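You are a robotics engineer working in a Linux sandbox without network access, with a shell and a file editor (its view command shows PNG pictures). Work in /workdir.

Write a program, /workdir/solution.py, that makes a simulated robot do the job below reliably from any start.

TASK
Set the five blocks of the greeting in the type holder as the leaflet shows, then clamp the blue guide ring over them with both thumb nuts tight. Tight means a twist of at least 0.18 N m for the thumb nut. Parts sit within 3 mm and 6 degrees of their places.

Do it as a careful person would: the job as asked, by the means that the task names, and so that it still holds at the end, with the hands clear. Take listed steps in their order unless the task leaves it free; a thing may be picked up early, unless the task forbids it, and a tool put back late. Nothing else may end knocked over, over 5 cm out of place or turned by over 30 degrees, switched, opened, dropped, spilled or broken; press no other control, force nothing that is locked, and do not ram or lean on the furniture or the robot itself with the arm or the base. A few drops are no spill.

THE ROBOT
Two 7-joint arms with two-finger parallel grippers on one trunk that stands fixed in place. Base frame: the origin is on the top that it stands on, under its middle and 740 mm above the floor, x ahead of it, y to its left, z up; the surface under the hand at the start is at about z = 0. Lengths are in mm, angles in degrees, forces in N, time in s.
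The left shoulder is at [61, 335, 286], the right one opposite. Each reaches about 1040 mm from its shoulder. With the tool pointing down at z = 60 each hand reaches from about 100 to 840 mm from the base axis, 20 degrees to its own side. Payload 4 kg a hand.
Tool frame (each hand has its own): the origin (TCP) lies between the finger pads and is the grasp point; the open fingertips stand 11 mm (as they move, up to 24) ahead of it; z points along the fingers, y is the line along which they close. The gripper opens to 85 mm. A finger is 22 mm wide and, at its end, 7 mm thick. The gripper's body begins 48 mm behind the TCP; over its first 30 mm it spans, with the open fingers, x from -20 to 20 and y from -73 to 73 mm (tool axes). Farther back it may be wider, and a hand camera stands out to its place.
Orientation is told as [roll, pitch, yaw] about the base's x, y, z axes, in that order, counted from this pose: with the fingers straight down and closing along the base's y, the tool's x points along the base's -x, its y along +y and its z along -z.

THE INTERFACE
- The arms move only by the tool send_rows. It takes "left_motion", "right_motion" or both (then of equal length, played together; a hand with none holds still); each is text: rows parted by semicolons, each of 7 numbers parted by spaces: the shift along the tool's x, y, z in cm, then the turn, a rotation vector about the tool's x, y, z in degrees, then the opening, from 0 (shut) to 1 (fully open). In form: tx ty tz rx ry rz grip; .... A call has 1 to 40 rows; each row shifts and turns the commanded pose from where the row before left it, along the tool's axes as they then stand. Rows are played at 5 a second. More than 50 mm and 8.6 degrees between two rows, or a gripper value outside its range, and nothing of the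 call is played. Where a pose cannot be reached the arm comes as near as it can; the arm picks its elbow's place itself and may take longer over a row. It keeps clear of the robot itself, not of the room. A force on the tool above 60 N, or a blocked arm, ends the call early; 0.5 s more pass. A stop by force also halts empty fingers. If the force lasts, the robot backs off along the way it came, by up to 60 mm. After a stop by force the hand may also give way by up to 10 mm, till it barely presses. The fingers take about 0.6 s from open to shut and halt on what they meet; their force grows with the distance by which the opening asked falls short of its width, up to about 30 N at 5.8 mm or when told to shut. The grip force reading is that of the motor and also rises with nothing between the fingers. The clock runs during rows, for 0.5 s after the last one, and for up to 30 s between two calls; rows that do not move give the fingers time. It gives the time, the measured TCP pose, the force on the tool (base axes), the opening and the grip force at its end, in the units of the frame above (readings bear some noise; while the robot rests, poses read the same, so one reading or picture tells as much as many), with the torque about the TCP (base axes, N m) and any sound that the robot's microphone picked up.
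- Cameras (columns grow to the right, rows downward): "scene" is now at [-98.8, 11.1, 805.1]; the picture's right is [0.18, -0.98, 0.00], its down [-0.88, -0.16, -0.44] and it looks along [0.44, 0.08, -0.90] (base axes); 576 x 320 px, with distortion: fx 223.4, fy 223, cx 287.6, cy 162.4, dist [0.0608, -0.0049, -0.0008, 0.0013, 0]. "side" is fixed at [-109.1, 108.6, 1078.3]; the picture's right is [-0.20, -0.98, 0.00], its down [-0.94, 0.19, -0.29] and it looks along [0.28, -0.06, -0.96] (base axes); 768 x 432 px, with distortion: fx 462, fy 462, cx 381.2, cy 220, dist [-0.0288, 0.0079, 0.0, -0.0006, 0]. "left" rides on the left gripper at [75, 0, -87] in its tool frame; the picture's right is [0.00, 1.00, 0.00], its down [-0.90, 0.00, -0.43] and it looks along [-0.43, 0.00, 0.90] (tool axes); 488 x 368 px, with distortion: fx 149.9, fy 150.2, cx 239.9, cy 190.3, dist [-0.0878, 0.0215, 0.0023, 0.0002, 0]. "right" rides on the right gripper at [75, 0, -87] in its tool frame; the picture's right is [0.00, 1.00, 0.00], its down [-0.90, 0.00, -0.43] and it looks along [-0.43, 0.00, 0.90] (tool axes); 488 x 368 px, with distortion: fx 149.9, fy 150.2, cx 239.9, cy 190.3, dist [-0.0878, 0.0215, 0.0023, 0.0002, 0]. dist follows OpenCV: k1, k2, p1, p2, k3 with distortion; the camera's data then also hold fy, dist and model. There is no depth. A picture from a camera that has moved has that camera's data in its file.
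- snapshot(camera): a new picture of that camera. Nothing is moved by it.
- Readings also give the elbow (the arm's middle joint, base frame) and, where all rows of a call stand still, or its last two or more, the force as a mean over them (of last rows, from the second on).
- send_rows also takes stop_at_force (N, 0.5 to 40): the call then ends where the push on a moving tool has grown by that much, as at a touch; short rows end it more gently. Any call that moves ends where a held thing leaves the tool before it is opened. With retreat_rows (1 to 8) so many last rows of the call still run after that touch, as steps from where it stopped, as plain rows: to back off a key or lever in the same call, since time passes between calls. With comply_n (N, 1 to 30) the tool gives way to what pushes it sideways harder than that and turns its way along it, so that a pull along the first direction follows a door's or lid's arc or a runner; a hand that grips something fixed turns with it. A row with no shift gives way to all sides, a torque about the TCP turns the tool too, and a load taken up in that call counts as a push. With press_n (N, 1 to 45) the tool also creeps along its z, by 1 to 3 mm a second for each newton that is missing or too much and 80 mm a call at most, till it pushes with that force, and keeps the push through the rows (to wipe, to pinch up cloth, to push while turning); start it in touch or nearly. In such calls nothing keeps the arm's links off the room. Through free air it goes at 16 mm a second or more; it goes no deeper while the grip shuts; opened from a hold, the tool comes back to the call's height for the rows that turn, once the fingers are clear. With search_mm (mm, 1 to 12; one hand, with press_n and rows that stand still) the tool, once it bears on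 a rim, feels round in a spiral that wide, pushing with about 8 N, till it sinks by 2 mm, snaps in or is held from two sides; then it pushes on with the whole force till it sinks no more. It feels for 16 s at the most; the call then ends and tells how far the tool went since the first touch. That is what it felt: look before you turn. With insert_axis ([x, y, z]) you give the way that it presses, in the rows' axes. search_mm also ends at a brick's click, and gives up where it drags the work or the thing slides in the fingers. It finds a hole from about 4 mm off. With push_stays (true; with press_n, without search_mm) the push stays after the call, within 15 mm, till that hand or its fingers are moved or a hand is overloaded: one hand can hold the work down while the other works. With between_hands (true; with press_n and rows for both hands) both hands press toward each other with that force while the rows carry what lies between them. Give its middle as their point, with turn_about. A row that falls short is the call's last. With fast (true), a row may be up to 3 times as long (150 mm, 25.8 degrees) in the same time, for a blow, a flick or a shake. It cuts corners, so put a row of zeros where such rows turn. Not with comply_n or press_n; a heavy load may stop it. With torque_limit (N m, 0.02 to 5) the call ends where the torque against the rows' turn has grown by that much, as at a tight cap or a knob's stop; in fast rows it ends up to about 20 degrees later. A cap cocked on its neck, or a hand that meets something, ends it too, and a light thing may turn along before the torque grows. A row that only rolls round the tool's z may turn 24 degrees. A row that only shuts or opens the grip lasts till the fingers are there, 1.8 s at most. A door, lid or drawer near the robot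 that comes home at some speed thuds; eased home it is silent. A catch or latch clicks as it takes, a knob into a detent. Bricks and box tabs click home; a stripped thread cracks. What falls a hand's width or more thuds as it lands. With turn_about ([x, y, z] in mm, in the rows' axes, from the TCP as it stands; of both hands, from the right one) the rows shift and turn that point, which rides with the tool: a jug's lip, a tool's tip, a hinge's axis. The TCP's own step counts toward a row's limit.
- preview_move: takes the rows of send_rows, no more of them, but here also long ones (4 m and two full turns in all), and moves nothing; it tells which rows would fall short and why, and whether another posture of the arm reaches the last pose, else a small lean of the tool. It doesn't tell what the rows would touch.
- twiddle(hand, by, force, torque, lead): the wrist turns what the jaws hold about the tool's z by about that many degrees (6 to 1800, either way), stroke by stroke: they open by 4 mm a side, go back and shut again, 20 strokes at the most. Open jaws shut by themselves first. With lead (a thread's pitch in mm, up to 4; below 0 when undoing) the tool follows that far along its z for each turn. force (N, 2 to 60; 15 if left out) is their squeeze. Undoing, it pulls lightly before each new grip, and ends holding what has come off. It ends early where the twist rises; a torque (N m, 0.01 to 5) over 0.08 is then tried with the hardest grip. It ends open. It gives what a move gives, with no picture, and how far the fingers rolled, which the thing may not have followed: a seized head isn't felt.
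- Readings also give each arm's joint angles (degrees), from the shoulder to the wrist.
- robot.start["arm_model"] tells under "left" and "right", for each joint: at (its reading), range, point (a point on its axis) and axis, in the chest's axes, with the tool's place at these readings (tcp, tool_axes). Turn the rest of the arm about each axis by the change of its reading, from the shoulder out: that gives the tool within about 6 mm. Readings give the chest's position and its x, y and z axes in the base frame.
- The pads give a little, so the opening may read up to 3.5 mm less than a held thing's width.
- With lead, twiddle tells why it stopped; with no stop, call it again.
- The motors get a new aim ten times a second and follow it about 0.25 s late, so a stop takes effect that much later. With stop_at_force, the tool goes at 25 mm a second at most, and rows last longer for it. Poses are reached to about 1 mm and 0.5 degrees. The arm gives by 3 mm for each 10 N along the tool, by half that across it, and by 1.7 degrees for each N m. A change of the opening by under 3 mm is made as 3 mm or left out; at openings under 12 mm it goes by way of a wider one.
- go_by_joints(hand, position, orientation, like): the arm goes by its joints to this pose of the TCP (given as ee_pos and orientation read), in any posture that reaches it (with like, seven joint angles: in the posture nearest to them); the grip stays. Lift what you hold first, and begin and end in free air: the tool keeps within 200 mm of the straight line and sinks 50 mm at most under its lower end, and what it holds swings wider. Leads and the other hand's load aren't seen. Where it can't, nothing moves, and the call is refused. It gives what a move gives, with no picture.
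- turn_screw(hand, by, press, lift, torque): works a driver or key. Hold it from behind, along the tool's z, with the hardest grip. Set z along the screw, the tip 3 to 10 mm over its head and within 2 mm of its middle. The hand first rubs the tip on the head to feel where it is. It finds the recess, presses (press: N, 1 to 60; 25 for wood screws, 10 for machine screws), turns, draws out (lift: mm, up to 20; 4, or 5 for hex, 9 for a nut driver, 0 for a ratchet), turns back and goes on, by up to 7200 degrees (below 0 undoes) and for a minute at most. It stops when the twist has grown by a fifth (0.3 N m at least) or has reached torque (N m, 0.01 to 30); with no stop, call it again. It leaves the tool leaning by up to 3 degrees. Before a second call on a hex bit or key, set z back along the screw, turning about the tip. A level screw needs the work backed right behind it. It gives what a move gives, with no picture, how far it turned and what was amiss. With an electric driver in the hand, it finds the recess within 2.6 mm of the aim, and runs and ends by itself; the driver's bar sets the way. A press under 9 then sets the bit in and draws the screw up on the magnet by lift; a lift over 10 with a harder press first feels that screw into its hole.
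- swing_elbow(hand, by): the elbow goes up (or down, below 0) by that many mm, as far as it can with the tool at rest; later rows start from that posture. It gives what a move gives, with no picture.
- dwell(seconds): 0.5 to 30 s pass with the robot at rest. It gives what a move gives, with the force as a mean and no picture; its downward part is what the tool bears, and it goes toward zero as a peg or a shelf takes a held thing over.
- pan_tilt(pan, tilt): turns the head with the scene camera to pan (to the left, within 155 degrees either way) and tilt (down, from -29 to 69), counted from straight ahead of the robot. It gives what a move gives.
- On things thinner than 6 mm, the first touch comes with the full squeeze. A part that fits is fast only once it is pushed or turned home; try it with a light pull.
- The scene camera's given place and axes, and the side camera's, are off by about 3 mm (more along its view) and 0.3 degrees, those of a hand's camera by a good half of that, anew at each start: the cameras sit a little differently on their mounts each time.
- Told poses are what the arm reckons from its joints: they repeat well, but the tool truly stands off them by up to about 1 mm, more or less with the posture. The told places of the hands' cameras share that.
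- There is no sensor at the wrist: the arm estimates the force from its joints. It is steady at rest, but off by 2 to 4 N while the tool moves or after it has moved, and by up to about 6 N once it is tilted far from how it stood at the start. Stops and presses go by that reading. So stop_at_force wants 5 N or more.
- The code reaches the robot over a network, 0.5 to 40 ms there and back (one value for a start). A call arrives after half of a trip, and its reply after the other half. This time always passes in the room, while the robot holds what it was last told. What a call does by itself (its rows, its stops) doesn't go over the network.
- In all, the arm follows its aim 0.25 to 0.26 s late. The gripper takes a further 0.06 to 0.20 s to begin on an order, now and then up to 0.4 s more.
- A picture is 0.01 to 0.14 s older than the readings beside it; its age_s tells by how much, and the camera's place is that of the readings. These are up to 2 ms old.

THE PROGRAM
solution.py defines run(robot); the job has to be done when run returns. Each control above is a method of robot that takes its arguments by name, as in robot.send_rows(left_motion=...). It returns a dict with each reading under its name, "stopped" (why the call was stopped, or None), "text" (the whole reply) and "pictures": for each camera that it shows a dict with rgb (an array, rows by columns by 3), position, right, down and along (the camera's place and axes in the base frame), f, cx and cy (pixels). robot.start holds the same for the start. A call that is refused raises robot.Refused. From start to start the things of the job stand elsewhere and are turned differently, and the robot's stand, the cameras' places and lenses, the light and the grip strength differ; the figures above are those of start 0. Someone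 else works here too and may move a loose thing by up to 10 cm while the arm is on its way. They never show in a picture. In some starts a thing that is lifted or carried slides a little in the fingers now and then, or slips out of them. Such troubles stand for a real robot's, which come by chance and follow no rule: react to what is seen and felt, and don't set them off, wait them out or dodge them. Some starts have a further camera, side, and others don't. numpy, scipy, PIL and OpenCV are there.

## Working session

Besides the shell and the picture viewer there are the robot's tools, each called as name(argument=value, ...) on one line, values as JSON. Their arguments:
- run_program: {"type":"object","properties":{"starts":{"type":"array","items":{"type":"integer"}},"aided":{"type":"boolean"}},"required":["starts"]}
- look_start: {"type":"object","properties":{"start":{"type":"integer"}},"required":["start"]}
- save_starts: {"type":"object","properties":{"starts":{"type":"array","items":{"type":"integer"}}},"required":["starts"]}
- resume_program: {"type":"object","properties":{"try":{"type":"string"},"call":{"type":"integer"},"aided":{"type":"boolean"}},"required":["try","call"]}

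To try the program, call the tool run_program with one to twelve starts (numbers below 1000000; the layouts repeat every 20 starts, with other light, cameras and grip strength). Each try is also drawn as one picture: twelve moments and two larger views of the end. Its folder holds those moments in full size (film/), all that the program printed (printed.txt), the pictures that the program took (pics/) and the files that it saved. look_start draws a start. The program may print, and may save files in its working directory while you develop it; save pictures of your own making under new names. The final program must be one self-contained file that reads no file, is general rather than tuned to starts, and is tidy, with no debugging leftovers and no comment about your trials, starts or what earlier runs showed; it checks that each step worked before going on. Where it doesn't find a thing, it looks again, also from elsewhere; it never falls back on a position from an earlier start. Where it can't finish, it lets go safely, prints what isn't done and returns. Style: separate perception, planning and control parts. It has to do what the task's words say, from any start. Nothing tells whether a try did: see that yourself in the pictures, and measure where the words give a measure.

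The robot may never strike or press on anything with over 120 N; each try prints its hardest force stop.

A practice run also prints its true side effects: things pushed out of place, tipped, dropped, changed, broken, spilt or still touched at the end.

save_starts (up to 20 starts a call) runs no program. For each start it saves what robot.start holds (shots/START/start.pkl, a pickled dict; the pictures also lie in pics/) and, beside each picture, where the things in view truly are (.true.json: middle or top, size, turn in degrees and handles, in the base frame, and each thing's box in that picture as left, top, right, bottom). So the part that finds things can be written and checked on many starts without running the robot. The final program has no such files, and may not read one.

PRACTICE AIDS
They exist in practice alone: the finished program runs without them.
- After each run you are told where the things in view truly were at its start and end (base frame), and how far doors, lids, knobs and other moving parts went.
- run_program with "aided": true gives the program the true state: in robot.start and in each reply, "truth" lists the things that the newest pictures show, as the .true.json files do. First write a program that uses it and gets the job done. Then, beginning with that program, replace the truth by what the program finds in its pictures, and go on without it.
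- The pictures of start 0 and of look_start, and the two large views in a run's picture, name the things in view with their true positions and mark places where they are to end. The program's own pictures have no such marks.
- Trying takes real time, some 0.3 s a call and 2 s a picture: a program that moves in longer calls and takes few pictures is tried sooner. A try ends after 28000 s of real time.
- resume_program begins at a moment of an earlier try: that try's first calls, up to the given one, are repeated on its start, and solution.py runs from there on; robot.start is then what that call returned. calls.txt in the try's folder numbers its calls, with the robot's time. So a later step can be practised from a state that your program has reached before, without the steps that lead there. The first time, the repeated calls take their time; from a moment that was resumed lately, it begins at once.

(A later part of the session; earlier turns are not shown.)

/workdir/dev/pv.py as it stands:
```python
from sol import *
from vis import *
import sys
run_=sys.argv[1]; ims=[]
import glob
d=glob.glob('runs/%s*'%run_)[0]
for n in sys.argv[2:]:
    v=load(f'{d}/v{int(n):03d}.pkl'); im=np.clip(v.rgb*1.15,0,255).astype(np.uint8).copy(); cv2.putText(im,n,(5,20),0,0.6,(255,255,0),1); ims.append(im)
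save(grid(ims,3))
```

```bash
cd /workdir; grep -nE "twiddle|peck|pressed|STOP" runs/029_start4/printed.txt | tail -40 | cut -c1-220; echo; grep -nE "twiddle|peck|pressed|STOP" runs/029_start25/printed.txt | head -20 | cut -c1-220; echo; cat runs/030_start4/printed.txt | cut -c1-420 | head -60
```

```text
518:   [401] twiddle [287.74 484.04  61.6 ] 39.7 628.6 ['fingers rolled: 950.0', 'strokes: 6']
519:   [402] twiddle [287.54 484.24  59.8 ] 38.4 700.1 ['fingers rolled: 900.0', 'strokes: 6']
520:   [403] twiddle [286.64 484.64  60.2 ] 38.9 773.4 ['fingers rolled: 720.0', 'strokes: 7']
521:   [404] STOP the twist at the wrist rose to the torque asked for
522:   [404] twiddle [287.14 485.64  61.5 ] 38.9 820.8 ['fingers rolled: 172.0', 'strokes: 5']
523:   [405] STOP the twist at the wrist rose to the torque asked for
524:   [405] twiddle [287.44 485.74  61.4 ] 39.7 833.6 ['fingers rolled: 16.0', 'strokes: 2']
525:   [411] pressed -0.3
570:   [456] peck [0. 0.] [ 0.1 -0.2  5.7 -0.1 -0.  -0.4]
571:   [457] twiddle [379.51 406.57  62.4 ] 38.4 963.9 ['fingers rolled: 940.0', 'strokes: 6']
572:   [458] twiddle [378.71 407.37  59.4 ] 38.4 1035.7 ['fingers rolled: 900.0', 'strokes: 6']
573:   [459] twiddle [378.71 407.17  60.  ] 38.4 1115.3 ['fingers rolled: 608.0', 'strokes: 7']
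574:   [460] STOP the grip shut on nothing
575:   [460] twiddle [377.81 403.87  58.5 ] 0.0 1185.5 ['fingers rolled: 274.0', 'strokes: 6']
576:   [461] STOP the grip shut on nothing
577:   [461] twiddle [377.81 403.97  55.2 ] 0.0 1199.1 ['fingers rolled: 1.0', 'strokes: 1']
578:   [463] STOP the jaws are shut, and hold nothing
579:   [463] twiddle [377.51 403.87  61.6 ] 0.0 1202.4 ['fingers rolled: 0.0', 'strokes: 0']
580:   [464] STOP the jaws are shut, and hold nothing
581:   [464] twiddle [377.51 403.87  61.6 ] 0.0 1204.5 ['fingers rolled: 0.0', 'strokes: 0']
582:   [465] STOP the jaws are shut, and hold nothing
583:   [465] twiddle [377.51 403.87  61.6 ] 0.0 1206.5 ['fingers rolled: 0.0', 'strokes: 0']
584:   [470] pressed -0.7
585:   [474] STOP the jaws are shut, and hold nothing
586:   [474] twiddle [376.71 411.27  69.6 ] 0.0 1225.8 ['fingers rolled: 0.0', 'strokes: 0']
615:   [503] STOP stopped in row 7 (left hand): the held thing left the tool; the commanded pose is now the measured one
643:   [533] STOP stopped in row 7 (left hand): the held thing left the tool; the commanded pose is now the measured one
753:   [630] STOP stopped in row 6 (left hand): the held thing left the tool; the commanded pose is now the measured one
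780:   [658] STOP stopped in row 4 (left hand): the held thing left the tool; the commanded pose is now the measured one
806:   [685] STOP stopped in row 5 (left hand): the held thing left the tool; the commanded pose is now the measured one
832:   [711] STOP stopped in row 5 (left hand): the held thing left the tool; the commanded pose is now the measured one
854:   [734] STOP stopped in row 4 (left hand): the held thing left the tool; the commanded pose is now the measured one
878:   [761] STOP stopped in row 4 (left hand): the held thing left the tool; the commanded pose is now the measured one
902:   [788] STOP stopped in row 5 (left hand): the held thing left the tool; the commanded pose is now the measured one
931:   [815] STOP stopped in row 4 (left hand): the held thing left the tool; the commanded pose is now the measured one
953:   [840] STOP stopped in row 4 (left hand): the held thing left the tool; the commanded pose is now the measured one
980:   [866] STOP stopped in row 4 (left hand): the held thing left the tool; the commanded pose is now the measured one
1007:   [892] STOP stopped in row 4 (left hand): the held thing left the tool; the commanded pose is now the measured one
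1033:   [918] STOP stopped in row 6 (left hand): the held thing left the tool; the commanded pose is now the measured one
1226:   [1086] STOP stopped in row 36 (left hand): the force on the tool passed its limit at 71 N (the readings are from after the stop); the commanded pose is now the measured one

78:   [46] STOP stopped in row 5 (left hand): the held thing left the tool; the commanded pose is now the measured one
101:   [62] STOP stopped in row 28 (left hand): the held thing left the tool; the commanded pose is now the measured one
298:   [228] STOP stopped in row 15 (left hand): the held thing left the tool; the commanded pose is now the measured one
384:   [298] pressed -0.0
463:   [362] peck [0. 0.] [-0.1  0.4  5.8 -0.  -0.4  0.1]
464:   [363] twiddle [485.56 334.61  62.5 ] 38.4 560.6 ['fingers rolled: 930.0', 'strokes: 6']
465:   [364] twiddle [485.86 334.51  60.7 ] 37.9 632.6 ['fingers rolled: 900.0', 'strokes: 6']
466:   [365] twiddle [486.06 334.81  60.2 ] 38.4 692.2 ['fingers rolled: 420.0', 'strokes: 6']
467:   [366] STOP the arm has no room for the strokes
468:   [366] twiddle [485.96 334.81  60.2 ] 25.2 723.3 ['fingers rolled: 2.0', 'strokes: 5', 'stopped: the arm has no room for the strokes']
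469:   [367] STOP the arm has no room for the strokes
470:   [367] twiddle [485.86 334.81  60.2 ] 25.2 751.6 ['fingers rolled: 2.0', 'strokes: 5', 'stopped: the arm has no room for the strokes']
471:   [368] STOP the arm has no room for the strokes
472:   [368] twiddle [485.86 334.91  60.3 ] 25.2 779.6 ['fingers rolled: 2.0', 'strokes: 5', 'stopped: the arm has no room for the strokes']
473:   [369] STOP the arm has no room for the strokes
474:   [369] twiddle [485.76 334.91  60.2 ] 25.2 807.9 ['fingers rolled: 2.0', 'strokes: 5', 'stopped: the arm has no room for the strokes']
475:   [370] STOP the arm has no room for the strokes
476:   [370] twiddle [485.76 335.01  60.2 ] 25.2 834.1 ['fingers rolled: 2.0', 'strokes: 5', 'stopped: the arm has no room for the strokes']

start tool [378.7 407.4  59.6] 144.4 w 38.4 T [-0.17, -0.11, 0.03] F [0.1, 0.8, 0.5] q [  55.   45.   60.  126.  -59.   45. -170.] [('type ho', [333.0, 445.0, 22.0], 140.0), ('thumb n', [379.0, 407.0, 39.0], -110.0)]
TW {'by': 280, 'torque': 0.25} ['t: 1065.7', 'stops so far: 1', 'fingers rolled: 280.0', 'strokes: 3']
    tool [378.5 406.9  58.5] -135.8 w 38.4 T [0.2, 0.04, -0.14] F [0.3, -0.8, 1.0] q [  44.   36.   41.  127.  -44.   32. -106.] [('type ho', [333.0, 445.0, 22.0], 140.0), ('thumb n', [379.0, 407.0, 39.0], -31.0)]
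gripped tool [378.5 407.   58.6] -135.8 w 25.2 T [0.27, 0.07, -0.15] F [0.2, -0.8, 1.2] q [  44.   36.   41.  127.  -44.   32. -106.] [('type ho', [333.0, 445.0, 22.0], 140.0), ('thumb n', [379.0, 407.0, 39.0], -31.0)]
step tool [378.5 407.   58.6] -140.6 w 25.2 T [0.05, 0.08, 0.03] F [0.0, -0.1, 1.1] q [  45.   36.   42.  126.  -45.   33. -110.] [('type ho', [333.0, 445.0, 22.0], 140.0), ('thumb n', [379.0, 407.0, 39.0], -35.0)]
step tool [378.3 407.   58.6] -145.6 w 25.2 T [0.01, -0.01, 0.07] F [-0.4, -0.3, 0.1] q [  46.   37.   44.  127.  -46.   34. -113.] [('type ho', [333.0, 445.0, 22.0], 140.0), ('thumb n', [379.0, 407.0, 39.0], -40.0)]
step tool [378.3 407.1  58.6] -150.6 w 25.2 T [-0.04, 0.0, -0.05] F [-0.3, -0.1, 0.1] q [  47.   37.   45.  127.  -48.   34. -117.] [('type ho', [333.0, 445.0, 22.0], 140.0), ('thumb n', [379.0, 407.0, 39.0], -45.0)]
step tool [378.4 407.1  58.6] -155.6 w 25.2 T [0.18, 0.1, -0.06] F [-0.5, 0.0, 1.1] q [  48.   38.   46.  127.  -48.   35. -121.] [('type ho', [333.0, 445.0, 22.0], 140.0), ('thumb n', [379.0, 407.0, 39.0], -50.0)]
step tool [378.3 407.2  58.6] -160.5 w 25.2 T [0.32, 0.21, -0.02] F [-0.6, 0.0, 0.5] q [  48.   39.   48.  126.  -50.   36. -125.] [('type ho', [333.0, 445.0, 22.0], 140.0), ('thumb n', [379.0, 407.0, 39.0], -55.0)]
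step tool [378.2 407.3  58.5] -165.7 w 25.2 T [0.1, 0.25, 0.04] F [0.1, -0.6, 0.2] q [  49.   39.   49.  127.  -51.   36. -128.] [('type ho', [333.0, 445.0, 22.0], 140.0), ('thumb n', [379.0, 407.0, 39.0], -60.0)]
step tool [378.2 407.3  58.5] -170.5 w 25.2 T [-0.11, 0.17, 0.25] F [0.8, 0.8, 1.1] q [  50.   40.   50.  127.  -52.   37. -132.] [('type ho', [333.0, 445.0, 22.0], 140.0), ('thumb n', [379.0, 407.0, 39.0], -65.0)]
step tool [378.2 407.4  58.5] -175.7 w 25.2 T [-0.09, -0.04, 0.2] F [0.1, -0.3, 1.1] q [  51.   40.   51.  127.  -53.   38. -136.] [('type ho', [333.0, 445.0, 22.0], 140.0), ('thumb n', [379.0, 407.0, 38.0], -70.0)]
step tool [378.2 407.4  58.5] 179.5 w 25.2 T [0.06, -0.06, 0.2] F [0.0, -0.8, 1.6] q [  51.   41.   52.  127.  -54.   39. -140.] [('type ho', [333.0, 445.0, 22.0], 140.0), ('thumb n', [379.0, 407.0, 38.0], -75.0)]
step tool [378.1 407.4  58.3] 174.4 w 25.2 T [0.0, -0.14, 0.16] F [-0.8, -0.7, 0.8] q [  52.   42.   54.  126.  -55.   40. -145.] [('type ho', [333.0, 445.0, 22.0], 140.0), ('thumb n', [379.0, 407.0, 38.0], -80.0)]
step tool [378.  407.4  58.3] 169.6 w 25.2 T [0.09, -0.01, 0.12] F [-0.4, -1.4, 0.5] q [  52.   42.   55.  126.  -56.   41. -149.] [('type ho', [333.0, 445.0, 22.0], 140.0), ('thumb n', [379.0, 407.0, 38.0], -85.0)]
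step tool [378.1 407.5  58.3] 164.7 w 25.2 T [-0.01, 0.3, 0.23] F [0.7, -0.6, 0.0] q [  53.   43.   56.  126.  -56.   41. -153.] [('type ho', [333.0, 445.0, 22.0], 140.0), ('thumb n', [379.0, 407.0, 38.0], -88.0)]
step tool [377.9 407.7  58.3] 159.5 w 25.6 T [-0.02, 0.17, 0.15] F [0.4, 0.7, -0.7] q [  54.   44.   57.  126.  -57.   42. -157.] [('type ho', [333.0, 445.0, 22.0], 140.0), ('thumb n', [379.0, 407.0, 38.0], -91.0)]
step tool [378.5 407.5  58.3] 154.8 w 26.0 T [0.03, 0.08, 0.14] F [0.6, -0.1, -0.3] q [  55.   44.   58.  126.  -58.   43. -161.] [('type ho', [333.0, 445.0, 22.0], 140.0), ('thumb n', [379.0, 407.0, 38.0], -91.0)]
gripped tool [378.3 406.9  58.3] -135.5 w 25.2 T [-0.04, 0.16, 0.06] F [-1.4, -0.3, 1.4] q [  44.   36.   41.  127.  -44.   32. -106.] [('type ho', [333.0, 445.0, 22.0], 140.0), ('thumb n', [379.0, 407.0, 38.0], -91.0)]
step tool [378.3 407.1  58.3] -140.4 w 25.6 T [-0.01, 0.15, 0.08] F [-0.2, -0.3, 0.9] q [  46.   36.   42.  127.  -45.   33. -110.] [('type ho', [333.0, 445.0, 22.0], 140.0), ('thumb n', [379.0, 407.0, 38.0], -91.0)]
step tool [378.4 407.2  58.3] -145.6 w 26.0 T [-0.01, 0.28, 0.07] F [0.2, -1.0, 0.0] q [  46.   37.   44.  127.  -46.   34. -113.] [('type ho', [333.0, 445.0, 22.0], 140.0), ('thumb n', [379.0, 407.0, 38.0], -91.0)]
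step tool [378.6 407.2  58.3] -150.5 w 26.0 T [0.12, 0.27, 0.18] F [-0.7, -0.5, 0.2] q [  47.   38.   45.  126.  -47.   34. -117.] [('type ho', [333.0, 445.0, 22.0], 140.0), ('thumb n', [379.0, 407.0, 38.0], -92.0)]
step tool [378.5 407.2  58.4] -155.6 w 26.0 T [-0.12, 0.18, 0.1] F [-0.9, 0.1, 0.6] q [  48.   38.   46.  126.  -48.   36. -121.] [('type ho', [333.0, 445.0, 22.0], 140.0), ('thumb n', [379.0, 407.0, 38.0], -92.0)]
step tool [378.5 407.3  58.4] -160.5 w 25.6 T [-0.14, 0.11, -0.11] F [-1.0, 0.5, 0.9] q [  48.   39.   48.  127.  -50.   36. -125.] [('type ho', [333.0, 445.0, 22.0], 140.0), ('thumb n', [379.0, 407.0, 38.0], -92.0)]
step tool [378.5 407.2  58.4] -165.3 w 25.2 T [0.03, 0.19, 0.13] F [0.9, -0.7, 0.0] q [  49.   39.   49.  126.  -51.   37. -128.] [('type ho', [333.0, 445.0, 22.0], 140.0), ('thumb n', [379.0, 407.0, 38.0], -92.0)]
step tool [378.4 407.3  58.5] -170.2 w 25.6 T [-0.05, 0.02, 0.38] F [0.2, -0.2, 0.6] q [  50.   40.   50.  127.  -52.   37. -132.] [('type ho', [333.0, 445.0, 22.0], 140.0), ('thumb n', [379.0, 407.0, 38.0], -92.0)]
step tool [378.5 407.3  58.5] -175.5 w 25.6 T [0.24, 0.07, 0.19] F [0.5, -0.7, 0.1] q [  50.   40.   51.  127.  -53.   38. -136.] [('type ho', [333.0, 445.0, 22.0], 140.0), ('thumb n', [379.0, 407.0, 38.0], -92.0)]
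step tool [378.2 407.3  58.5] 179.3 w 26.0 T [0.16, 0.21, 0.04] F [0.3, -1.0, 0.1] q [  51.   41.   52.  127.  -54.   39. -140.] [('type ho', [333.0, 445.0, 22.0], 140.0), ('thumb n', [379.0, 407.0, 38.0], -92.0)]
step tool [378.4 407.4  58.6] 174.5 w 26.0 T [0.09, 0.16, -0.05] F [0.1, -0.1, 0.5] q [  52.   42.   54.  127.  -55.   40. -144.] [('type ho', [333.0, 445.0, 22.0], 140.0), ('thumb n', [379.0, 407.0, 38.0], -92.0)]
step tool [378.2 407.4  58.6] 169.2 w 25.6 T [-0.06, 0.05, -0.04] F [-0.1, 0.6, 0.1] q [  53.   42.   55.  126.  -56.   41. -149.] [('type ho', [333.0, 445.0, 22.0], 140.0), ('thumb n', [379.0, 407.0, 38.0], -92.0)]
step tool [378.5 407.4  58.6] 164.3 w 25.2 T [-0.04, 0.13, -0.04] F [0.5, 0.1, -0.1] q [  54.   43.   56.  126.  -57.   41. -153.] [('type ho', [333.0, 445.0, 22.0], 140.0), ('thumb n', [379.0, 407.0, 38.0], -92.0)]
step tool [378.1 407.6  58.7] 159.6 w 25.2 T [0.04, 0.19, 0.23] F [-0.2, -0.3, 0.6] q [  54.   44.   57.  126.  -57.   42. -157.] [('type ho', [333.0, 445.0, 22.0], 140.0), ('thumb n', [379.0, 407.0, 38.0], -92.0)]
step tool [378.2 407.6  58.7] 154.8 w 25.6 T [0.1, 0.25, 0.26] F [0.1, -0.5, 0.1] q [  54.   44.   58.  126.  -58.   43. -161.] [('type ho', [333.0, 445.0, 22.0], 140.0), ('thumb n', [379.0, 407.0, 38.0], -93.0)]
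end tool [378.4 407.1  58.6] -135.6 w 37.6 T [-0.23, 0.24, 0.19] F [0.2, 0.4, 0.2] q [  44.   36.   41.  127.  -44.   32. -106.] [('type ho', [333.0, 445.0, 22.0], 140.0), ('thumb n', [379.0, 407.0, 38.0], -93.0)]
   [560] STOP the twist at the wrist rose to the torque asked for
TW {'by': 120, 'torque': 0.25, 'force': 40} ['t: 1116.0', 'stops so far: 1', 'fingers rolled: 2.0', 'strokes: 2', 'stopped: the twist at the wrist rose to the torque asked for']
    tool [378.6 407.   58.4] -140.3 w 38.4 T [-0.08, 0.31, -0.01] F [0.3, -0.6, 0.4] q [  45.   36.   42.  126.  -45.   34. -109.] [('type ho', [333.0, 445.0, 22.0], 140.0), ('thumb n', [379.0, 407.0, 38.0], -93.0)]
   [563] STOP the twist at the wrist rose to the torque asked for
TW {'by': 120, 'torque': 0.25, 'force': 15} ['t: 1127.4', 'stops so far: 1', 'fingers rolled: 1.0', 'strokes: 2', 'stopped: the twist at the wrist rose to the torque asked for']
    tool [378.7 407.1  58.2] -141.6 w 38.4 T [0.03, 0.02, 0.22] F [-0.5, 1.1, -0.1] q [  45.   36.   42.  126.  -45.   34. -110.] [('type ho', [333.0, 445.0, 22.0], 140.0), ('thumb n', [379.0, 407.0, 38.0], -93.0)]
```

```bash
cd /workdir; cat runs/031_start25/printed.txt | cut -c1-420 | head -40; cat runs/032_start25/printed.txt | cut -c1-420 | head -60
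```

```text
start left tool [485.6 334.7  60.9] 148.6 w 37.9 F [-2.7, -2.9, -0.6] q [  35.   51.   56.  107.  -53.   53. -165.] el [319. 521. 557.] [([444.0, 293.0, 22.0], 44.0), ([487.0, 334.0, 39.0], -16.0)]
[ 399.6  -149.15  470.6 ] [ 130.9 -289.1  699. ]
   [367] STOP the twist at the wrist rose to the torque asked for
TW {'by': 1800, 'torque': 0.3} ['t: 672.2', 'fingers rolled: 322.0', 'strokes: 4', 'stopped: the twist at the wrist rose to the torque asked for']
    tool [486.1 333.7  59.9] -154.7 w 38.4 F [-1.1, -0.3, 0.1] q [  28.   44.   42.  108.  -42.   45. -118.] el [313. 473. 590.] [([444.0, 293.0, 22.0], 43.0), ([487.0, 334.0, 38.0], -19.0)]
   [370] STOP the twist at the wrist rose to the torque asked for
TW {'by': 1800, 'torque': 0.3} ['t: 683.9', 'fingers rolled: 1.0', 'strokes: 2', 'stopped: the twist at the wrist rose to the torque asked for']
    tool [486.2 333.8  59.9] -156.7 w 38.4 F [-1.6, -0.8, 0.0] q [  28.   44.   42.  108.  -42.   45. -119.] el [314. 474. 589.] [([444.0, 293.0, 22.0], 44.0), ([487.0, 334.0, 38.0], -22.0)]
PREVIEW 0 0 0 0 0 0 0.46;0 0 0 0 0 0 0.46 ['every row is in reach']
ROWS ['t: 684.8', "left joints allow a turn about the tool's z of: [80.0, -360.0]"]
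    tool [486.2 333.8  59.8] -156.7 w 38.4 F [-1.5, -1.0, 0.1] q [  28.   44.   42.  108.  -42.   45. -119.] el [314. 474. 589.] [([444.0, 293.0, 22.0], 44.0), ([487.0, 334.0, 38.0], -22.0)]
PREVIEW 0 0 -0.4 0 0 0 0.46;0 0 -0.4 0 0 0 0.46;0 0 -0.4 0 0 0 0.46;0 0 -1 0 0 0 0.46 ['every row is in reach']
ROWS ['t: 686.2', "left joints allow a turn about the tool's z of: [80.0, -360.0]"]
    tool [486.4 333.9  82.3] -156.7 w 38.4 F [-0.7, -0.9, -0.8] q [  30.   42.   45.  107.  -40.   48. -121.] el [300. 475. 600.] [([444.0, 293.0, 22.0], 44.0), ([487.0, 334.0, 38.0], -22.0)]
PREVIEW 0 0 0 0 0 -8 0.46;0 0 0 0 0 -8 0.46;0 0 0 0 0 -8 0.46;0 0 0 0 0 -8 0.46 ['every row is in reach']
ROWS ['t: 687.5', "left joints allow a turn about the tool's z of: [110.0, -360.0]"]
    tool [486.7 333.2  81.6] -124.5 w 37.9 F [-1.9, -1.4, 0.0] q [ 25.  40.  36. 107. -32.  45. -96.] el [298. 447. 613.] [([444.0, 293.0, 22.0], 44.0), ([487.0, 334.0, 38.0], -22.0)]
PREVIEW 0 0 -0.4 0 0 0 0.46;0 0 -0.4 0 0 0 0.46 ['every row is in reach']
ROWS ['t: 688.5', "left joints allow a turn about the tool's z of: [110.0, -360.0]"]
    tool [486.1 333.8  89.6] -124.6 w 38.4 F [-1.4, -0.5, -1.6] q [ 25.  39.  37. 106. -32.  46. -96.] el [292. 447. 617.] [([444.0, 293.0, 22.0], 44.0), ([487.0, 334.0, 38.0], -22.0)]
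SWING ['t: 689.8', 'left hand out of reach, approached as far as the arm can: row 1']
    tool [486.1 333.8  89.7] -124.7 w 37.9 F [-1.3, -0.7, -0.5] q [  16.   35.   22.  107.  -18.   42. -108.] el [288. 400. 632.] [([444.0, 293.0, 22.0], 44.0), ([487.0, 334.0, 38.0], -22.0)]
PREVIEW 0 0 -0.4 0 0 0 0.46;0 0 -0.4 0 0 0 0.46 ['every row is in reach']
ROWS ['t: 690.7', "left joints allow a turn about the tool's z of: [110.0, -360.0]"]
    tool [486.1 334.   97.5] -124.7 w 38.4 F [-1.3, -0.7, -2.8] q [  16.   34.   22.  106.  -18.   43. -109.] el [283. 400. 636.] [([444.0, 293.0, 22.0], 44.0), ([487.0, 334.0, 38.0], -22.0)]
start left tool [485.5 335.2  60.4] 115.5 w 25.2 F [-2.1, -2.4, 0.2] q [  40.   93.  107.  108.  -88.  108. -176.] el [375. 609. 270.] [([444.0, 293.0, 22.0], 44.0), ([487.0, 335.0, 38.0], -20.0)]
[ 400.   -149.25  470.4 ] [ 131.1 -288.9  699.1]
['t: 834.1', 'fingers rolled: 2.0', 'strokes: 5', 'stopped: the arm has no room for the strokes']
PREVIEW 0 0 0 0 0 0 0.46;0 0 0 0 0 0 0.46 ['every row is in reach']
ROWS ['t: 835.4', "left joints allow a turn about the tool's z of: [0.0, -360.0]"]
    tool [485.5 335.2  60.4] 115.5 w 39.1 F [-1.4, -2.7, -0.9] q [  40.   93.  107.  108.  -88.  108. -176.] el [375. 609. 270.] [([444.0, 293.0, 22.0], 44.0), ([487.0, 335.0, 38.0], -20.0)]
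PREVIEW 0 0 -0.4 0 0 0 0.46;0 0 -0.4 0 0 0 0.46;0 0 -0.4 0 0 0 0.46;0 0 -1 0 0 0 0.46 ['left hand would fall short: row 1, 2, 3 (row 1: joint 7 at its end (1 is at the shoulder); short by 4.0 mm and 0.0 degrees; another posture of the arm reaches the last pose)']
ROWS ['t: 836.1', 'left hand out of reach, approached as far as the arm can: row 1 (row 1: joint 7 at its end (1 is at the shoulder); short by 4.0 mm and 0.0 degrees)', "left joints allow a turn about the tool's z of: [0.0, -360.0]"]
    tool [485.5 335.2  60.4] 115.5 w 39.1 F [-1.4, -2.5, -0.7] q [  40.   93.  107.  108.  -88.  108. -176.] el [375. 609. 270.] [([444.0, 293.0, 22.0], 44.0), ([487.0, 335.0, 38.0], -20.0)]
PREVIEW 0 0 0 0 0 -8 0.46;0 0 0 0 0 -8 0.46;0 0 0 0 0 -8 0.46;0 0 0 0 0 -8 0.46 ['every row is in reach']
ROWS ['t: 837.5', "left joints allow a turn about the tool's z of: [30.0, -360.0]"]
    tool [485.6 335.5  60.4] 147.5 w 39.1 F [-2.3, -2.1, 1.6] q [  42.   86.  100.  108.  -84.   98. -146.] el [365. 618. 321.] [([444.0, 293.0, 22.0], 44.0), ([487.0, 335.0, 38.0], -20.0)]
PREVIEW 0 0 -0.4 0 0 0 0.46;0 0 -0.4 0 0 0 0.46 ['every row is in reach']
ROWS ['t: 838.4', "left joints allow a turn about the tool's z of: [30.0, -360.0]"]
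    tool [485.3 334.8  68.6] 147.3 w 39.1 F [-1.7, -1.0, -1.4] q [  42.   85.  100.  107.  -83.   99. -146.] el [365. 617. 327.] [([444.0, 293.0, 22.0], 44.0), ([487.0, 335.0, 38.0], -20.0)]
SWING ['t: 839.9']
    tool [485.3 335.1  68.6] 147.3 w 39.1 F [-1.5, -0.9, 0.5] q [  43.   73.   87.  107.  -75.   83. -150.] el [346. 611. 414.] [([444.0, 293.0, 22.0], 44.0), ([487.0, 335.0, 38.0], -20.0)]
PREVIEW 0 0 -0.4 0 0 0 0.46;0 0 -0.4 0 0 0 0.46 ['every row is in reach']
ROWS ['t: 840.8', "left joints allow a turn about the tool's z of: [30.0, -360.0]"]
    tool [484.9 334.9  76.1] 147.3 w 39.1 F [-2.0, -1.0, -0.7] q [  43.   72.   88.  107.  -74.   83. -150.] el [344. 610. 419.] [([444.0, 293.0, 22.0], 44.0), ([487.0, 335.0, 38.0], -20.0)]
```

```bash
cd /workdir; cat runs/*/printed.txt | grep -oE "(STOP|stopped:) [^'\]]*" | sed -E 's/[0-9.]+/N/g; s/(left|right) hand/X hand/' | sort | uniq -c | sort -rn | cut -c1-220 | head -30; sed -n 1,140p src/b_view.py
```

```text
    138 STOP t
     54 STOP s
     17 stopped: t
      2 STOP i
# ======================================================================================
# Perception: pictures, and fitting the edges of a known shape to them
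# ======================================================================================

TABLE_COLOUR = np.array([72.0, 100.0, 107.0], np.float32)


def balanced(rgb):
    """The picture with its colours scaled so that the table has its usual colour."""
    smooth = cv2.GaussianBlur(rgb, (0, 0), 2.0)[::3, ::3].reshape(-1, 3)
    red, green, blue = smooth.T
    table = smooth[(green - red > 0.085 * (green + red + 20)) & (blue < 1.35 * green) & (blue > 0.8 * green)]
    return rgb * (TABLE_COLOUR / np.median(table, 0)) if len(table) > 200 else rgb


class View:
    """A picture with its camera. For a hand's camera it also holds the tool's pose."""

    def __init__(self, picture, tool=None, opening=None):
        self.rgb = balanced(np.asarray(picture["rgb"], np.float32))
        self.told = Pose(picture["position"], np.array([picture[k] for k in ("right", "down", "along")]).T)
        self.camera = self.told
        self.focal = np.array([picture["f"], picture.get("fy", picture["f"])], float)
        self.middle = np.array([picture["cx"], picture["cy"]], float)
        self.dist = np.array(picture.get("dist", np.zeros(5)), float)
        self.tool, self.opening = tool, opening
        self.blind = np.zeros(self.rgb.shape[:2], np.uint8)

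    @cached_property
    def masks(self):
        red, green, blue = np.moveaxis(cv2.GaussianBlur(self.rgb, (0, 0), 0.8), -1, 0)
        greenish = green - red > 0.065 * (green + red + 20)
        deep_blue = (blue > 1.28 * green + 3) & (blue > 1.5 * red + 8)
        warm = red - blue > 0.05 * (red + blue + 20)
        grey = ~greenish & ~deep_blue & ~warm
        masks = {"table": greenish & (blue < 1.26 * green) & (blue > red), "blue": deep_blue, "warm": warm,
                 "brass": (red - blue > 0.36 * (red + blue + 20)) & (green > 0.62 * red),
                 "paper": grey & (green > 105), "dark": grey & (green < 115),
                 "print": ndimage.binary_dilation(warm | deep_blue, iterations=2)}
        return {name: mask.astype(np.float32) for name, mask in masks.items()}

    def mask_at(self, name, points):
        """How much of a colour the picture shows at these points; none outside the picture."""
        pixels = self.project(points)
        shown = ndimage.map_coordinates(self.masks[name], [pixels[..., 1], pixels[..., 0]], order=1)
        return shown * self.within(pixels, 0)

    def remount(self, mount):
        """Apply a correction of the camera's place on the hand (shift and turn in the tool's axes)."""
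        self.camera = self.told.nudged(np.r_[self.tool.R @ mount[:3], self.tool.R @ mount[3:]])
        return self

    def project(self, points):
        q = (np.asarray(points, float) - self.camera.p) @ self.camera.R
        depth = np.maximum(q[..., 2], 1e-3)
        x, y = q[..., 0] / depth, q[..., 1] / depth
        k1, k2, p1, p2, k3 = self.dist
        r = np.minimum(x * x + y * y, 6.0)
        gain = 1 + r * (k1 + r * (k2 + r * k3))
        bent = [x * gain + 2 * p1 * x * y + p2 * (r + 2 * x * x), y * gain + p1 * (r + 2 * y * y) + 2 * p2 * x * y]
        return np.stack(bent, -1) * self.focal + self.middle

    def rays(self, pixels):
        pixels = np.asarray(pixels, float)
        flat = ((pixels - self.middle) / self.focal).reshape(-1, 1, 2)
        xy = cv2.undistortPointsIter(flat, np.eye(3), self.dist, None, None, (cv2.TERM_CRITERIA_COUNT, 20, 0))
        xy = xy.reshape(pixels.shape)
        return np.concatenate([xy, np.ones_like(xy[..., :1])], -1) @ self.camera.R.T

    def on_level(self, pixels, z):
        rays = self.rays(pixels)
        return self.camera.p + rays * ((z - self.camera.p[2]) / np.minimum(rays[..., 2:], -1e-6))

    def sample(self, pixels):
        pixels = np.asarray(pixels, np.float32)
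        return cv2.remap(self.rgb, pixels[..., 0], pixels[..., 1], cv2.INTER_CUBIC, borderMode=cv2.BORDER_REPLICATE)

    def within(self, pixels, border=2):
        size = np.array(self.rgb.shape[1::-1]) - 1
        return np.all((pixels >= border) & (pixels <= size - border), -1)

    def shadow(self, hulls):
        """The pixels that the convex hulls of some point sets cover."""
        mask = np.zeros_like(self.blind)
        for points in hulls:
            if np.all((points - self.camera.p) @ self.camera.R[:, 2] > 10):
                cv2.fillConvexPoly(mask, cv2.convexHull(np.round(self.project(points)).astype(np.int32)), 1)
        return mask

    def hide(self, hulls):
        """Mark what a held thing keeps the camera from seeing."""
        self.blind = cv2.dilate(self.shadow(hulls), np.ones((7, 7), np.uint8))

    def blinded(self, blind):
        """The same picture with other pixels ruled out."""
        view = copy.copy(self)
        view.blind = np.broadcast_to(blind, self.blind.shape).astype(np.uint8)
        return view

    def sees(self, points, margin=2.0):
        """Which points lie in the picture and are not hidden by the camera's own gripper or its load."""
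        points = np.asarray(points, float)
        pixels = self.project(points)
        seen = self.within(pixels) & (ndimage.map_coordinates(self.blind, [pixels[..., 1], pixels[..., 0]], order=0) == 0)
        if self.tool is not None:
            seen &= ~self.behind_gripper(points, margin)
        return seen

    def behind_gripper(self, points, margin):
        to_tool = self.tool.inverse()
        eye, local = to_tool(self.camera.p), to_tool(points)
        hidden = np.zeros(local.shape[:-1], bool)
        for low, high in gripper_boxes(self.opening):
            hidden |= crosses_box(eye, local, low - margin, high + margin)
        return hidden


def gripper_boxes(opening):
    """Boxes in the tool's frame that hold the fingers, their links and the gripper's body."""
    half, tip = opening / 2, finger_reach(opening)
    boxes = [([-38, -45, -150], [38, 45, -72]), ([-20, -40, -72], [20, 40, -46])]
    for low, high in (([-11, half, tip - 38], [11, half + 7.5, tip]),
                      ([-14, half + 1, tip - 52], [14, half + 30, tip - 36]),
                      ([-20, min(half, 12), -80], [20, max(half + 31, 52), tip - 48])):
        boxes += [(low, high), ([low[0], -high[1], low[2]], [high[0], -low[1], high[2]])]
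    return [(np.array(low, float), np.array(high, float)) for low, high in boxes]


def crosses_box(eye, points, low, high):
    """Whether the lines from the eye to the points pass through an axis-parallel box."""
    way = points - eye
    way = np.where(np.abs(way) < 1e-9, 1e-9, way)
    a, b = (low - eye) / way, (high - eye) / way
    enter, leave = np.minimum(a, b).max(-1), np.maximum(a, b).min(-1)
    return (enter < leave) & (enter < 1) & (leave > 0)


@dataclass
class Edges:
    """Points on a shape's level edges with their outward normals, and the mix of red, green and
```

```bash
cd /workdir; grep -n "def find_mark" -A42 src/c_block.py; grep -h "N m" runs/*/printed.txt | sed -E 's/[0-9.]+/N/g' | cut -c1-200 | sort | uniq -c | sort -rn | head
```

```text
260:def find_mark(view, kind, pose, reach):
261-    """Look for a block's print or a nut's bore in the plane of its upper face. Gives the likeness and the shift in that plane."""
262-    face = pose @ Pose(UP * half_size(kind)[2])
263-    blur = 0.8 * np.linalg.norm(face.p - view.camera.p) / view.focal[0]
264-    if kind == "nut":
265-        mark = ndtr((NUT_BORE - GLYPH_STEP * np.hypot(*np.mgrid[-12:13, -12:13])) / blur)
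266-    else:
267-        mark = glyph(kind, blur)[4:-4, 4:-4]
268-    ys, xs = (spaced(GLYPH_STEP * size / 2 + reach, GLYPH_STEP) for size in mark.shape)
269-    colour = view.sample(view.project(face(np.stack([*np.meshgrid(xs, -ys), np.zeros((len(ys), len(xs)))], -1))))
270-    shown = -np.log(colour[..., :2].sum(-1) + 30) if kind == "nut" else inkiness(colour)
271-    likeness = cv2.matchTemplate(shown.astype(np.float32), mark.astype(np.float32), cv2.TM_CCOEFF_NORMED)
272-    likeness = cv2.resize(likeness, None, fx=5, fy=5, interpolation=cv2.INTER_CUBIC)
273-    row, column = np.unravel_index(likeness.argmax(), likeness.shape) - (np.array(likeness.shape) - 1) / 2
274-    return float(likeness.max()), np.array([column, -row, 0.0]) * GLYPH_STEP / 5
275-
276-
277-def glyph_guesses(view, centre, radius):
278-    """(likeness, name, pose) of upright blocks near a point of the plane of their faces, the best first."""
279-    line = np.arange(-int(radius + 24), int(radius + 24) + 1.0)
280-    square = np.stack([*np.meshgrid(line, -line), np.zeros((len(line), len(line)))], -1)
281-    pixels = view.project(centre + square)
282-    red, green, _ = np.moveaxis(view.sample(pixels), -1, 0)
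283-    redness = np.maximum((red - green) / (red + green + 20), 0.05).astype(np.float32)
284-    redness += np.random.default_rng(0).normal(0, 0.01, redness.shape).astype(np.float32)
285-    blur = 0.8 * np.linalg.norm(centre - view.camera.p) / view.focal[0]
286-    inks = {name: cv2.resize(glyph(name, blur), None, fx=GLYPH_STEP, fy=GLYPH_STEP, interpolation=cv2.INTER_AREA) for name in GLYPHS}
287-    best, middle = {}, (len(line) - 1) / 2
288-    for yaw in np.arange(0.0, 180.0, 7.5):
289-        turned = cv2.warpAffine(redness, cv2.getRotationMatrix2D((middle, middle), -yaw, 1.0), redness.shape, borderMode=cv2.BORDER_REFLECT)
290-        for name, ink in inks.items():
291-            for flip in (0, 2):
292-                likeness = cv2.matchTemplate(turned, np.rot90(ink, flip).copy(), cv2.TM_CCOEFF_NORMED)
293-                rows, columns = np.indices(likeness.shape) + (np.array(ink.shape)[:, None, None] - 1) / 2 - middle
294-                at = np.unravel_index(np.argmax(likeness - (np.hypot(rows, columns) > radius)), likeness.shape)
295-                if likeness[at] > best.get(name, (0.0,))[0]:
296-                    place = centre + turn(UP * yaw) @ [columns[at], -rows[at], -BLOCK_HEIGHT / 2]
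297-                    best[name] = (float(likeness[at]), name, Pose.level(place, yaw + 90 * flip))
298-    return sorted(best.values(), key=lambda guess: -guess[0])
299-
300-
      1    [N] STOP it turns too hard, or the strokes slip, at about N N m
```

```bash
cd /workdir; cat runs/*/printed.txt | grep -oE "STOP .*" | sed -E 's/[0-9.]+/N/g; s/(left|right) hand/X hand/' | sort | uniq -c | sort -rn | cut -c1-240 | head -30; grep -B6 -A6 "strokes slip" runs/*/printed.txt | cut -c1-200; grep -n "blocked" runs/029_start4/printed.txt | cut -c1-300
```

```text
    127 STOP the twist at the wrist rose to the torque asked for
     50 STOP stopped in row N (X hand): the held thing left the tool; the commanded pose is now the measured one
      5 STOP the arm has no room for the strokes
      4 STOP the jaws are shut, and hold nothing
      3 STOP stopped in row N (X hand): the force on the tool passed its limit at N N (the readings are from after the stop); the commanded pose is now the measured one
      2 STOP the grip shut on nothing
      1 STOP stopped in row N (X hand): the arm was blocked (hand on something outside); the commanded pose is now the measured one
      1 STOP it turns too hard, or the strokes slip, at about N N m
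      1 STOP it has come off its thread and is still held
runs/016_start8/printed.txt-   [487] holder fit [347.3  283.88  -0.15] yaw 137.77 tilt 0.01 0.73 54 32
runs/016_start8/printed.txt-   [487] in hand nut [ 0.23 -0.01  0.    0.   -0.    0.  ] 0.142
runs/016_start8/printed.txt-   [492] settle [ 0.16 -0.14 -0.1  -0.45  0.01 -0.13]
runs/016_start8/printed.txt-   [496] peck (0, 0) [ 1.1  0.9  7.3  0.5 -0.1  0.1]
runs/016_start8/printed.txt-   [497] twiddle [391.5 243.2  63.5] 38.9 720.0
runs/016_start8/printed.txt-   [498] twiddle [391.4 242.7  61.3] 38.9 792.7
runs/016_start8/printed.txt:   [499] STOP it turns too hard, or the strokes slip, at about 0.27 N m
runs/016_start8/printed.txt-   [499] twiddle [391.4 241.9  59.7] 38.9 832.2
runs/016_start8/printed.txt-Not done: nut, nut (a nut does not come tight)
362:   [278] STOP stopped in row 7 (left hand): the arm was blocked (hand on something outside); the commanded pose is now the measured one
363:Trying again: stopped in row 7 (left hand): the arm was blocked (hand on something outside); the commanded pose is now the measured one
```

```bash
cd /workdir; sed -n 340,385p runs/029_start4/printed.txt | cut -c1-230; sed -n 270,290p runs/029_start4/calls.txt | cut -c1-300
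```

```text
   [254] holder fit [332.93 445.56   0.33] yaw 140.13 tilt 0.01 0.99 153 37
   [254] track nut [-0.2 -0.  -0. ] 0.061
   [254] likeness 0.91
   [254] in hand day [-0.1 -0.1 -0.   0.  -0.  -0. ]
   [257] settle [ 0.37 -0.36 -0.18  0.08 -0.06  0.23]
   [258] bias [0.58 0.44 1.31] [ 0.35  0.07 -0.06]
   [258] view [330. 464.  75.]
   [258] likeness 0.9
   [258] in hand day [-0.1  0.1 -0.  -0.  -0.   0. ]
   [259] height [ 1.7  1.7 20.2]
   [262] settle [-0.3   0.29 -0.08 -0.07 -0.07 -0.27]
   [263] height [-0.1  2.2 10.9]
   [265] height [0.  1.4 5.9]
   [266] pushed [-0.2 -0.6  6.8] [-1.8, -1.2, 0.6]
== checkpoint 268 ['lovely'] real 554
   [268] hint unknown [-72. 451.  12.] 0 0.43 False
   [272] elbow [-27. 454. 679.] [ 12.8 485.  674. ] [104.6  22.2 -26.6 144.5  32.8  18.1 111.3]
   [273] bias [0.48 0.46 1.25] [-0.47  0.12 -0.29]
   [273] view [-75. 522.  65.]
   [273] hint unknown [-72. 451.  12.] 1 0.43 False
   [276] bias [0.46 0.47 1.2 ] [-0.1   0.03 -0.28]
   [276] view [-58. 487.  77.]
   [278] STOP stopped in row 7 (left hand): the arm was blocked (hand on something outside); the commanded pose is now the measured one
Trying again: stopped in row 7 (left hand): the arm was blocked (hand on something outside); the commanded pose is now the measured one
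== checkpoint 278 ['lovely'] real 568
   [284] hint unknown [500. 390.  12.] 0 2.0 False
   [289] bias [0.5  0.44 1.22] [ 0.16 -0.16  0.09]
   [289] view [506. 356.  65.]
   [289] holder fit [332.66 445.07   0.34] yaw 140.51 tilt 0.01 0.97 60 13
   [289] identify [505. 387.  12.] 1129 [('lovely', 0.064), ('heart', 0.227)]
   [289] sureness lovely 0.76
   [292] bias [0.53 0.45 1.25] [0.16 0.08 0.18]
   [292] view [347. 414.  65.]
   [292] holder fit [332.92 445.77   0.07] yaw 140.21 tilt 0.06 1.0 200 33
   [292] track nut [-0.1  0.2 -0. ] 0.065
   [295] bias [0.57 0.45 1.32] [ 0.22 -0.01  0.35]
   [295] view [327. 453.  65.]
   [295] holder fit [332.96 445.8    0.11] yaw 140.16 tilt 0.03 1.0 158 34
   [295] track nut [-0.  0. -0.] 0.062
   [295] sits a [(0.99, [-0.2, 0.3]), (0.97, [-0.2, 0.3])]
   [295] sits have [(0.97, [0.3, -0.1]), (0.98, [0.3, -0.1])]
   [295] sits heart [(0.99, [-0.4, -0.7]), (0.99, [-0.3, -0.7])]
   [295] sits day [(0.96, [-0.2, -0.5]), (0.96, [-0.2, -0.6])]
== checkpoint 295 ['lovely'] real 592
   [295] move lovely left True False 0 from [505.17 388.57  11.5 ] yaw 2.60 tilt 0.01 to [332.97 445.8   17.61] yaw 140.16 tilt 0.03 tool [505.17 388.58  38.61] yaw -87.40 tilt 179.99 54.0
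   [299] elbow [309. 362. 624.] [301.2 429.1 616. ] [ 20.9  38.6  20.2 103.8 -19.5  41.  -77.3]
270 388.2 s preview_move
271 392.9 s send_rows
272 394.7 s swing_elbow
273 394.7 s snapshot
274 394.8 s preview_move
275 397.8 s send_rows
276 397.8 s snapshot
277 397.9 s preview_move
278 399.6 s send_rows
279 399.7 s preview_move
280 403.6 s send_rows
281 403.7 s preview_move
282 405.2 s send_rows
283 405.2 s snapshot
284 405.3 s snapshot
285 405.5 s preview_move
286 410.8 s send_rows
287 410.9 s preview_move
288 412.4 s send_rows
289 412.4 s snapshot
290 412.8 s preview_move
```

```bash
cd /workdir; python3 dev/pv.py 029_start4 273 276; ls runs/029_start4/pics | sed -n 1,200p | tr '\n' ' ' | cut -c1-1500; sed -n 300,342p runs/029_start4/printed.txt | cut -c1-200
```

```text
000_left.json 000_left.png 000_right.json 000_right.png 000_scene.json 000_scene.png 000_side.json 000_side.png 006_scene.json 006_scene.png 007_side.json 007_side.png 011_left.json 011_left.png 014_left.json 014_left.png 018_left.json 018_left.png 023_left.json 023_left.png 026_left.json 026_left.png 030_left.json 030_left.png 033_left.json 033_left.png 037_left.json 037_left.png 040_left.json 040_left.png 045_left.json 045_left.png 051_scene.json 051_scene.png 052_side.json 052_side.png 056_left.json 056_left.png 059_left.json 059_left.png 063_left.json 063_left.png 066_left.json 066_left.png 071_left.json 071_left.png 075_scene.json 075_scene.png 076_side.json 076_side.png 078_scene.json 078_scene.png 080_scene.json 080_scene.png 085_left.json 085_left.png 090_left.json 090_left.png 096_left.json 096_left.png 1002_left.json 1002_left.png 1005_left.json 1005_left.png 1008_left.json 1008_left.png 1012_scene.json 1012_scene.png 1013_side.json 1013_side.png 1016_left.json 1016_left.png 101_left.json 101_left.png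 1020_left.json 1020_left.png 1023_left.json 1023_left.png 1026_left.json 1026_left.png 1030_left.json 1030_left.png 1033_left.json 1033_left.png 1036_left.json 1036_left.png 1039_left.json 1039_left.png 1042_left.json 1042_left.png 1047_left.json 1047_left.png 1050_left.json 1050_left.png 1053_left.json 1053_left.png 1056_left.json 1056_left.png 1059_left.json 1059_left.png 105_left.json 105_left.png 1062_left.json 1062_left.png 1065_left.json 1065_left.png 1068_left.j
   [222] grip heart 14.1 [ 0.5 -0.2  0.5 -0.  -0.   0.1]
   [223] bias [0.62 0.38 1.28] [-0.07  0.2  -0.18]
   [223] likeness 0.97
   [223] in hand heart [ 0.2  0.1 -0.   0.   0.  -0. ]
   [227] bias [0.6  0.35 1.29] [-0.14 -0.19  0.05]
   [227] view [328. 468.  97.]
   [227] holder fit [333.25 445.56   0.2 ] yaw 140.07 tilt 0.01 0.98 150 36
   [227] track nut [ 0.4 -0.5  0. ] 0.052
   [227] likeness 0.98
   [227] in hand heart [ 0.1 -0.2  0.   0.  -0.   0. ]
   [229] settle [-0.57 -0.1  -0.01 -0.06 -0.22 -0.03]
   [230] bias [0.58 0.33 1.27] [-0.09 -0.06 -0.11]
   [230] view [352. 446.  75.]
   [230] likeness 0.98
   [230] in hand heart [-0.1  0.2 -0.   0.  -0.   0. ]
   [232] height [1.  1.1 5.9]
   [233] pushed [-1.2 -0.3  6.8] [-2.4, -1.1, 0.9]
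== checkpoint 235 ['day'] real 493
   [239] bias [0.54 0.35 1.25] [-0.18  0.08 -0.09]
   [239] view [309. 470.  65.]
   [239] holder fit [333.11 445.83  -0.25] yaw 140.16 tilt 0.03 0.99 203 34
   [239] track nut [0.  0.3 0. ] 0.055
   [242] bias [0.56 0.38 1.26] [0.09 0.15 0.04]
   [242] view [334. 435.  65.]
   [242] holder fit [333.16 445.72  -0.14] yaw 140.20 tilt 0.02 0.97 114 23
   [242] track nut [-0.3 -0.1  0. ] 0.055
   [242] sits a [(0.97, [-0.3, 0.4]), (0.98, [-0.3, 0.7])]
   [242] sits have [(0.97, [0.2, -0.1]), (0.97, [0.3, 0.1])]
   [242] sits heart [(0.99, [-0.4, -0.7]), (0.99, [-0.4, -0.6])]
== checkpoint 242 ['day'] real 501
   [242] move day left True False 0 from [505.13 567.67  11.5 ] yaw 29.34 tilt 0.02 to [333.28 463.83  17.36] yaw 140.20 tilt 0.02 tool [505.14 567.66  42.69] yaw 29.34 tilt 179.98 14.0
   [246] bias [0.49 0.38 1.29] [-0.36 -0.01  0.17]
   [246] view [505. 567.  78.]
   [246] track day [ 0.3  0.7 -0.2] 0.061
   [249] grip day 14.1 [ 0.9 -0.5 -0.6  0.1 -0.  -0. ]
   [250] bias [0.51 0.42 1.32] [0.13 0.21 0.14]
   [250] likeness 0.95
   [250] in hand day [ 0.3 -0.  -0.  -0.   0.  -0. ]
   [254] bias [0.51 0.43 1.32] [-0.02  0.02  0.03]
   [254] view [361. 442.  96.]
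   [254] holder fit [332.93 445.56   0.33] yaw 140.13 tilt 0.01 0.99 153 37
   [254] track nut [-0.2 -0.  -0. ] 0.061
   [254] likeness 0.91
```

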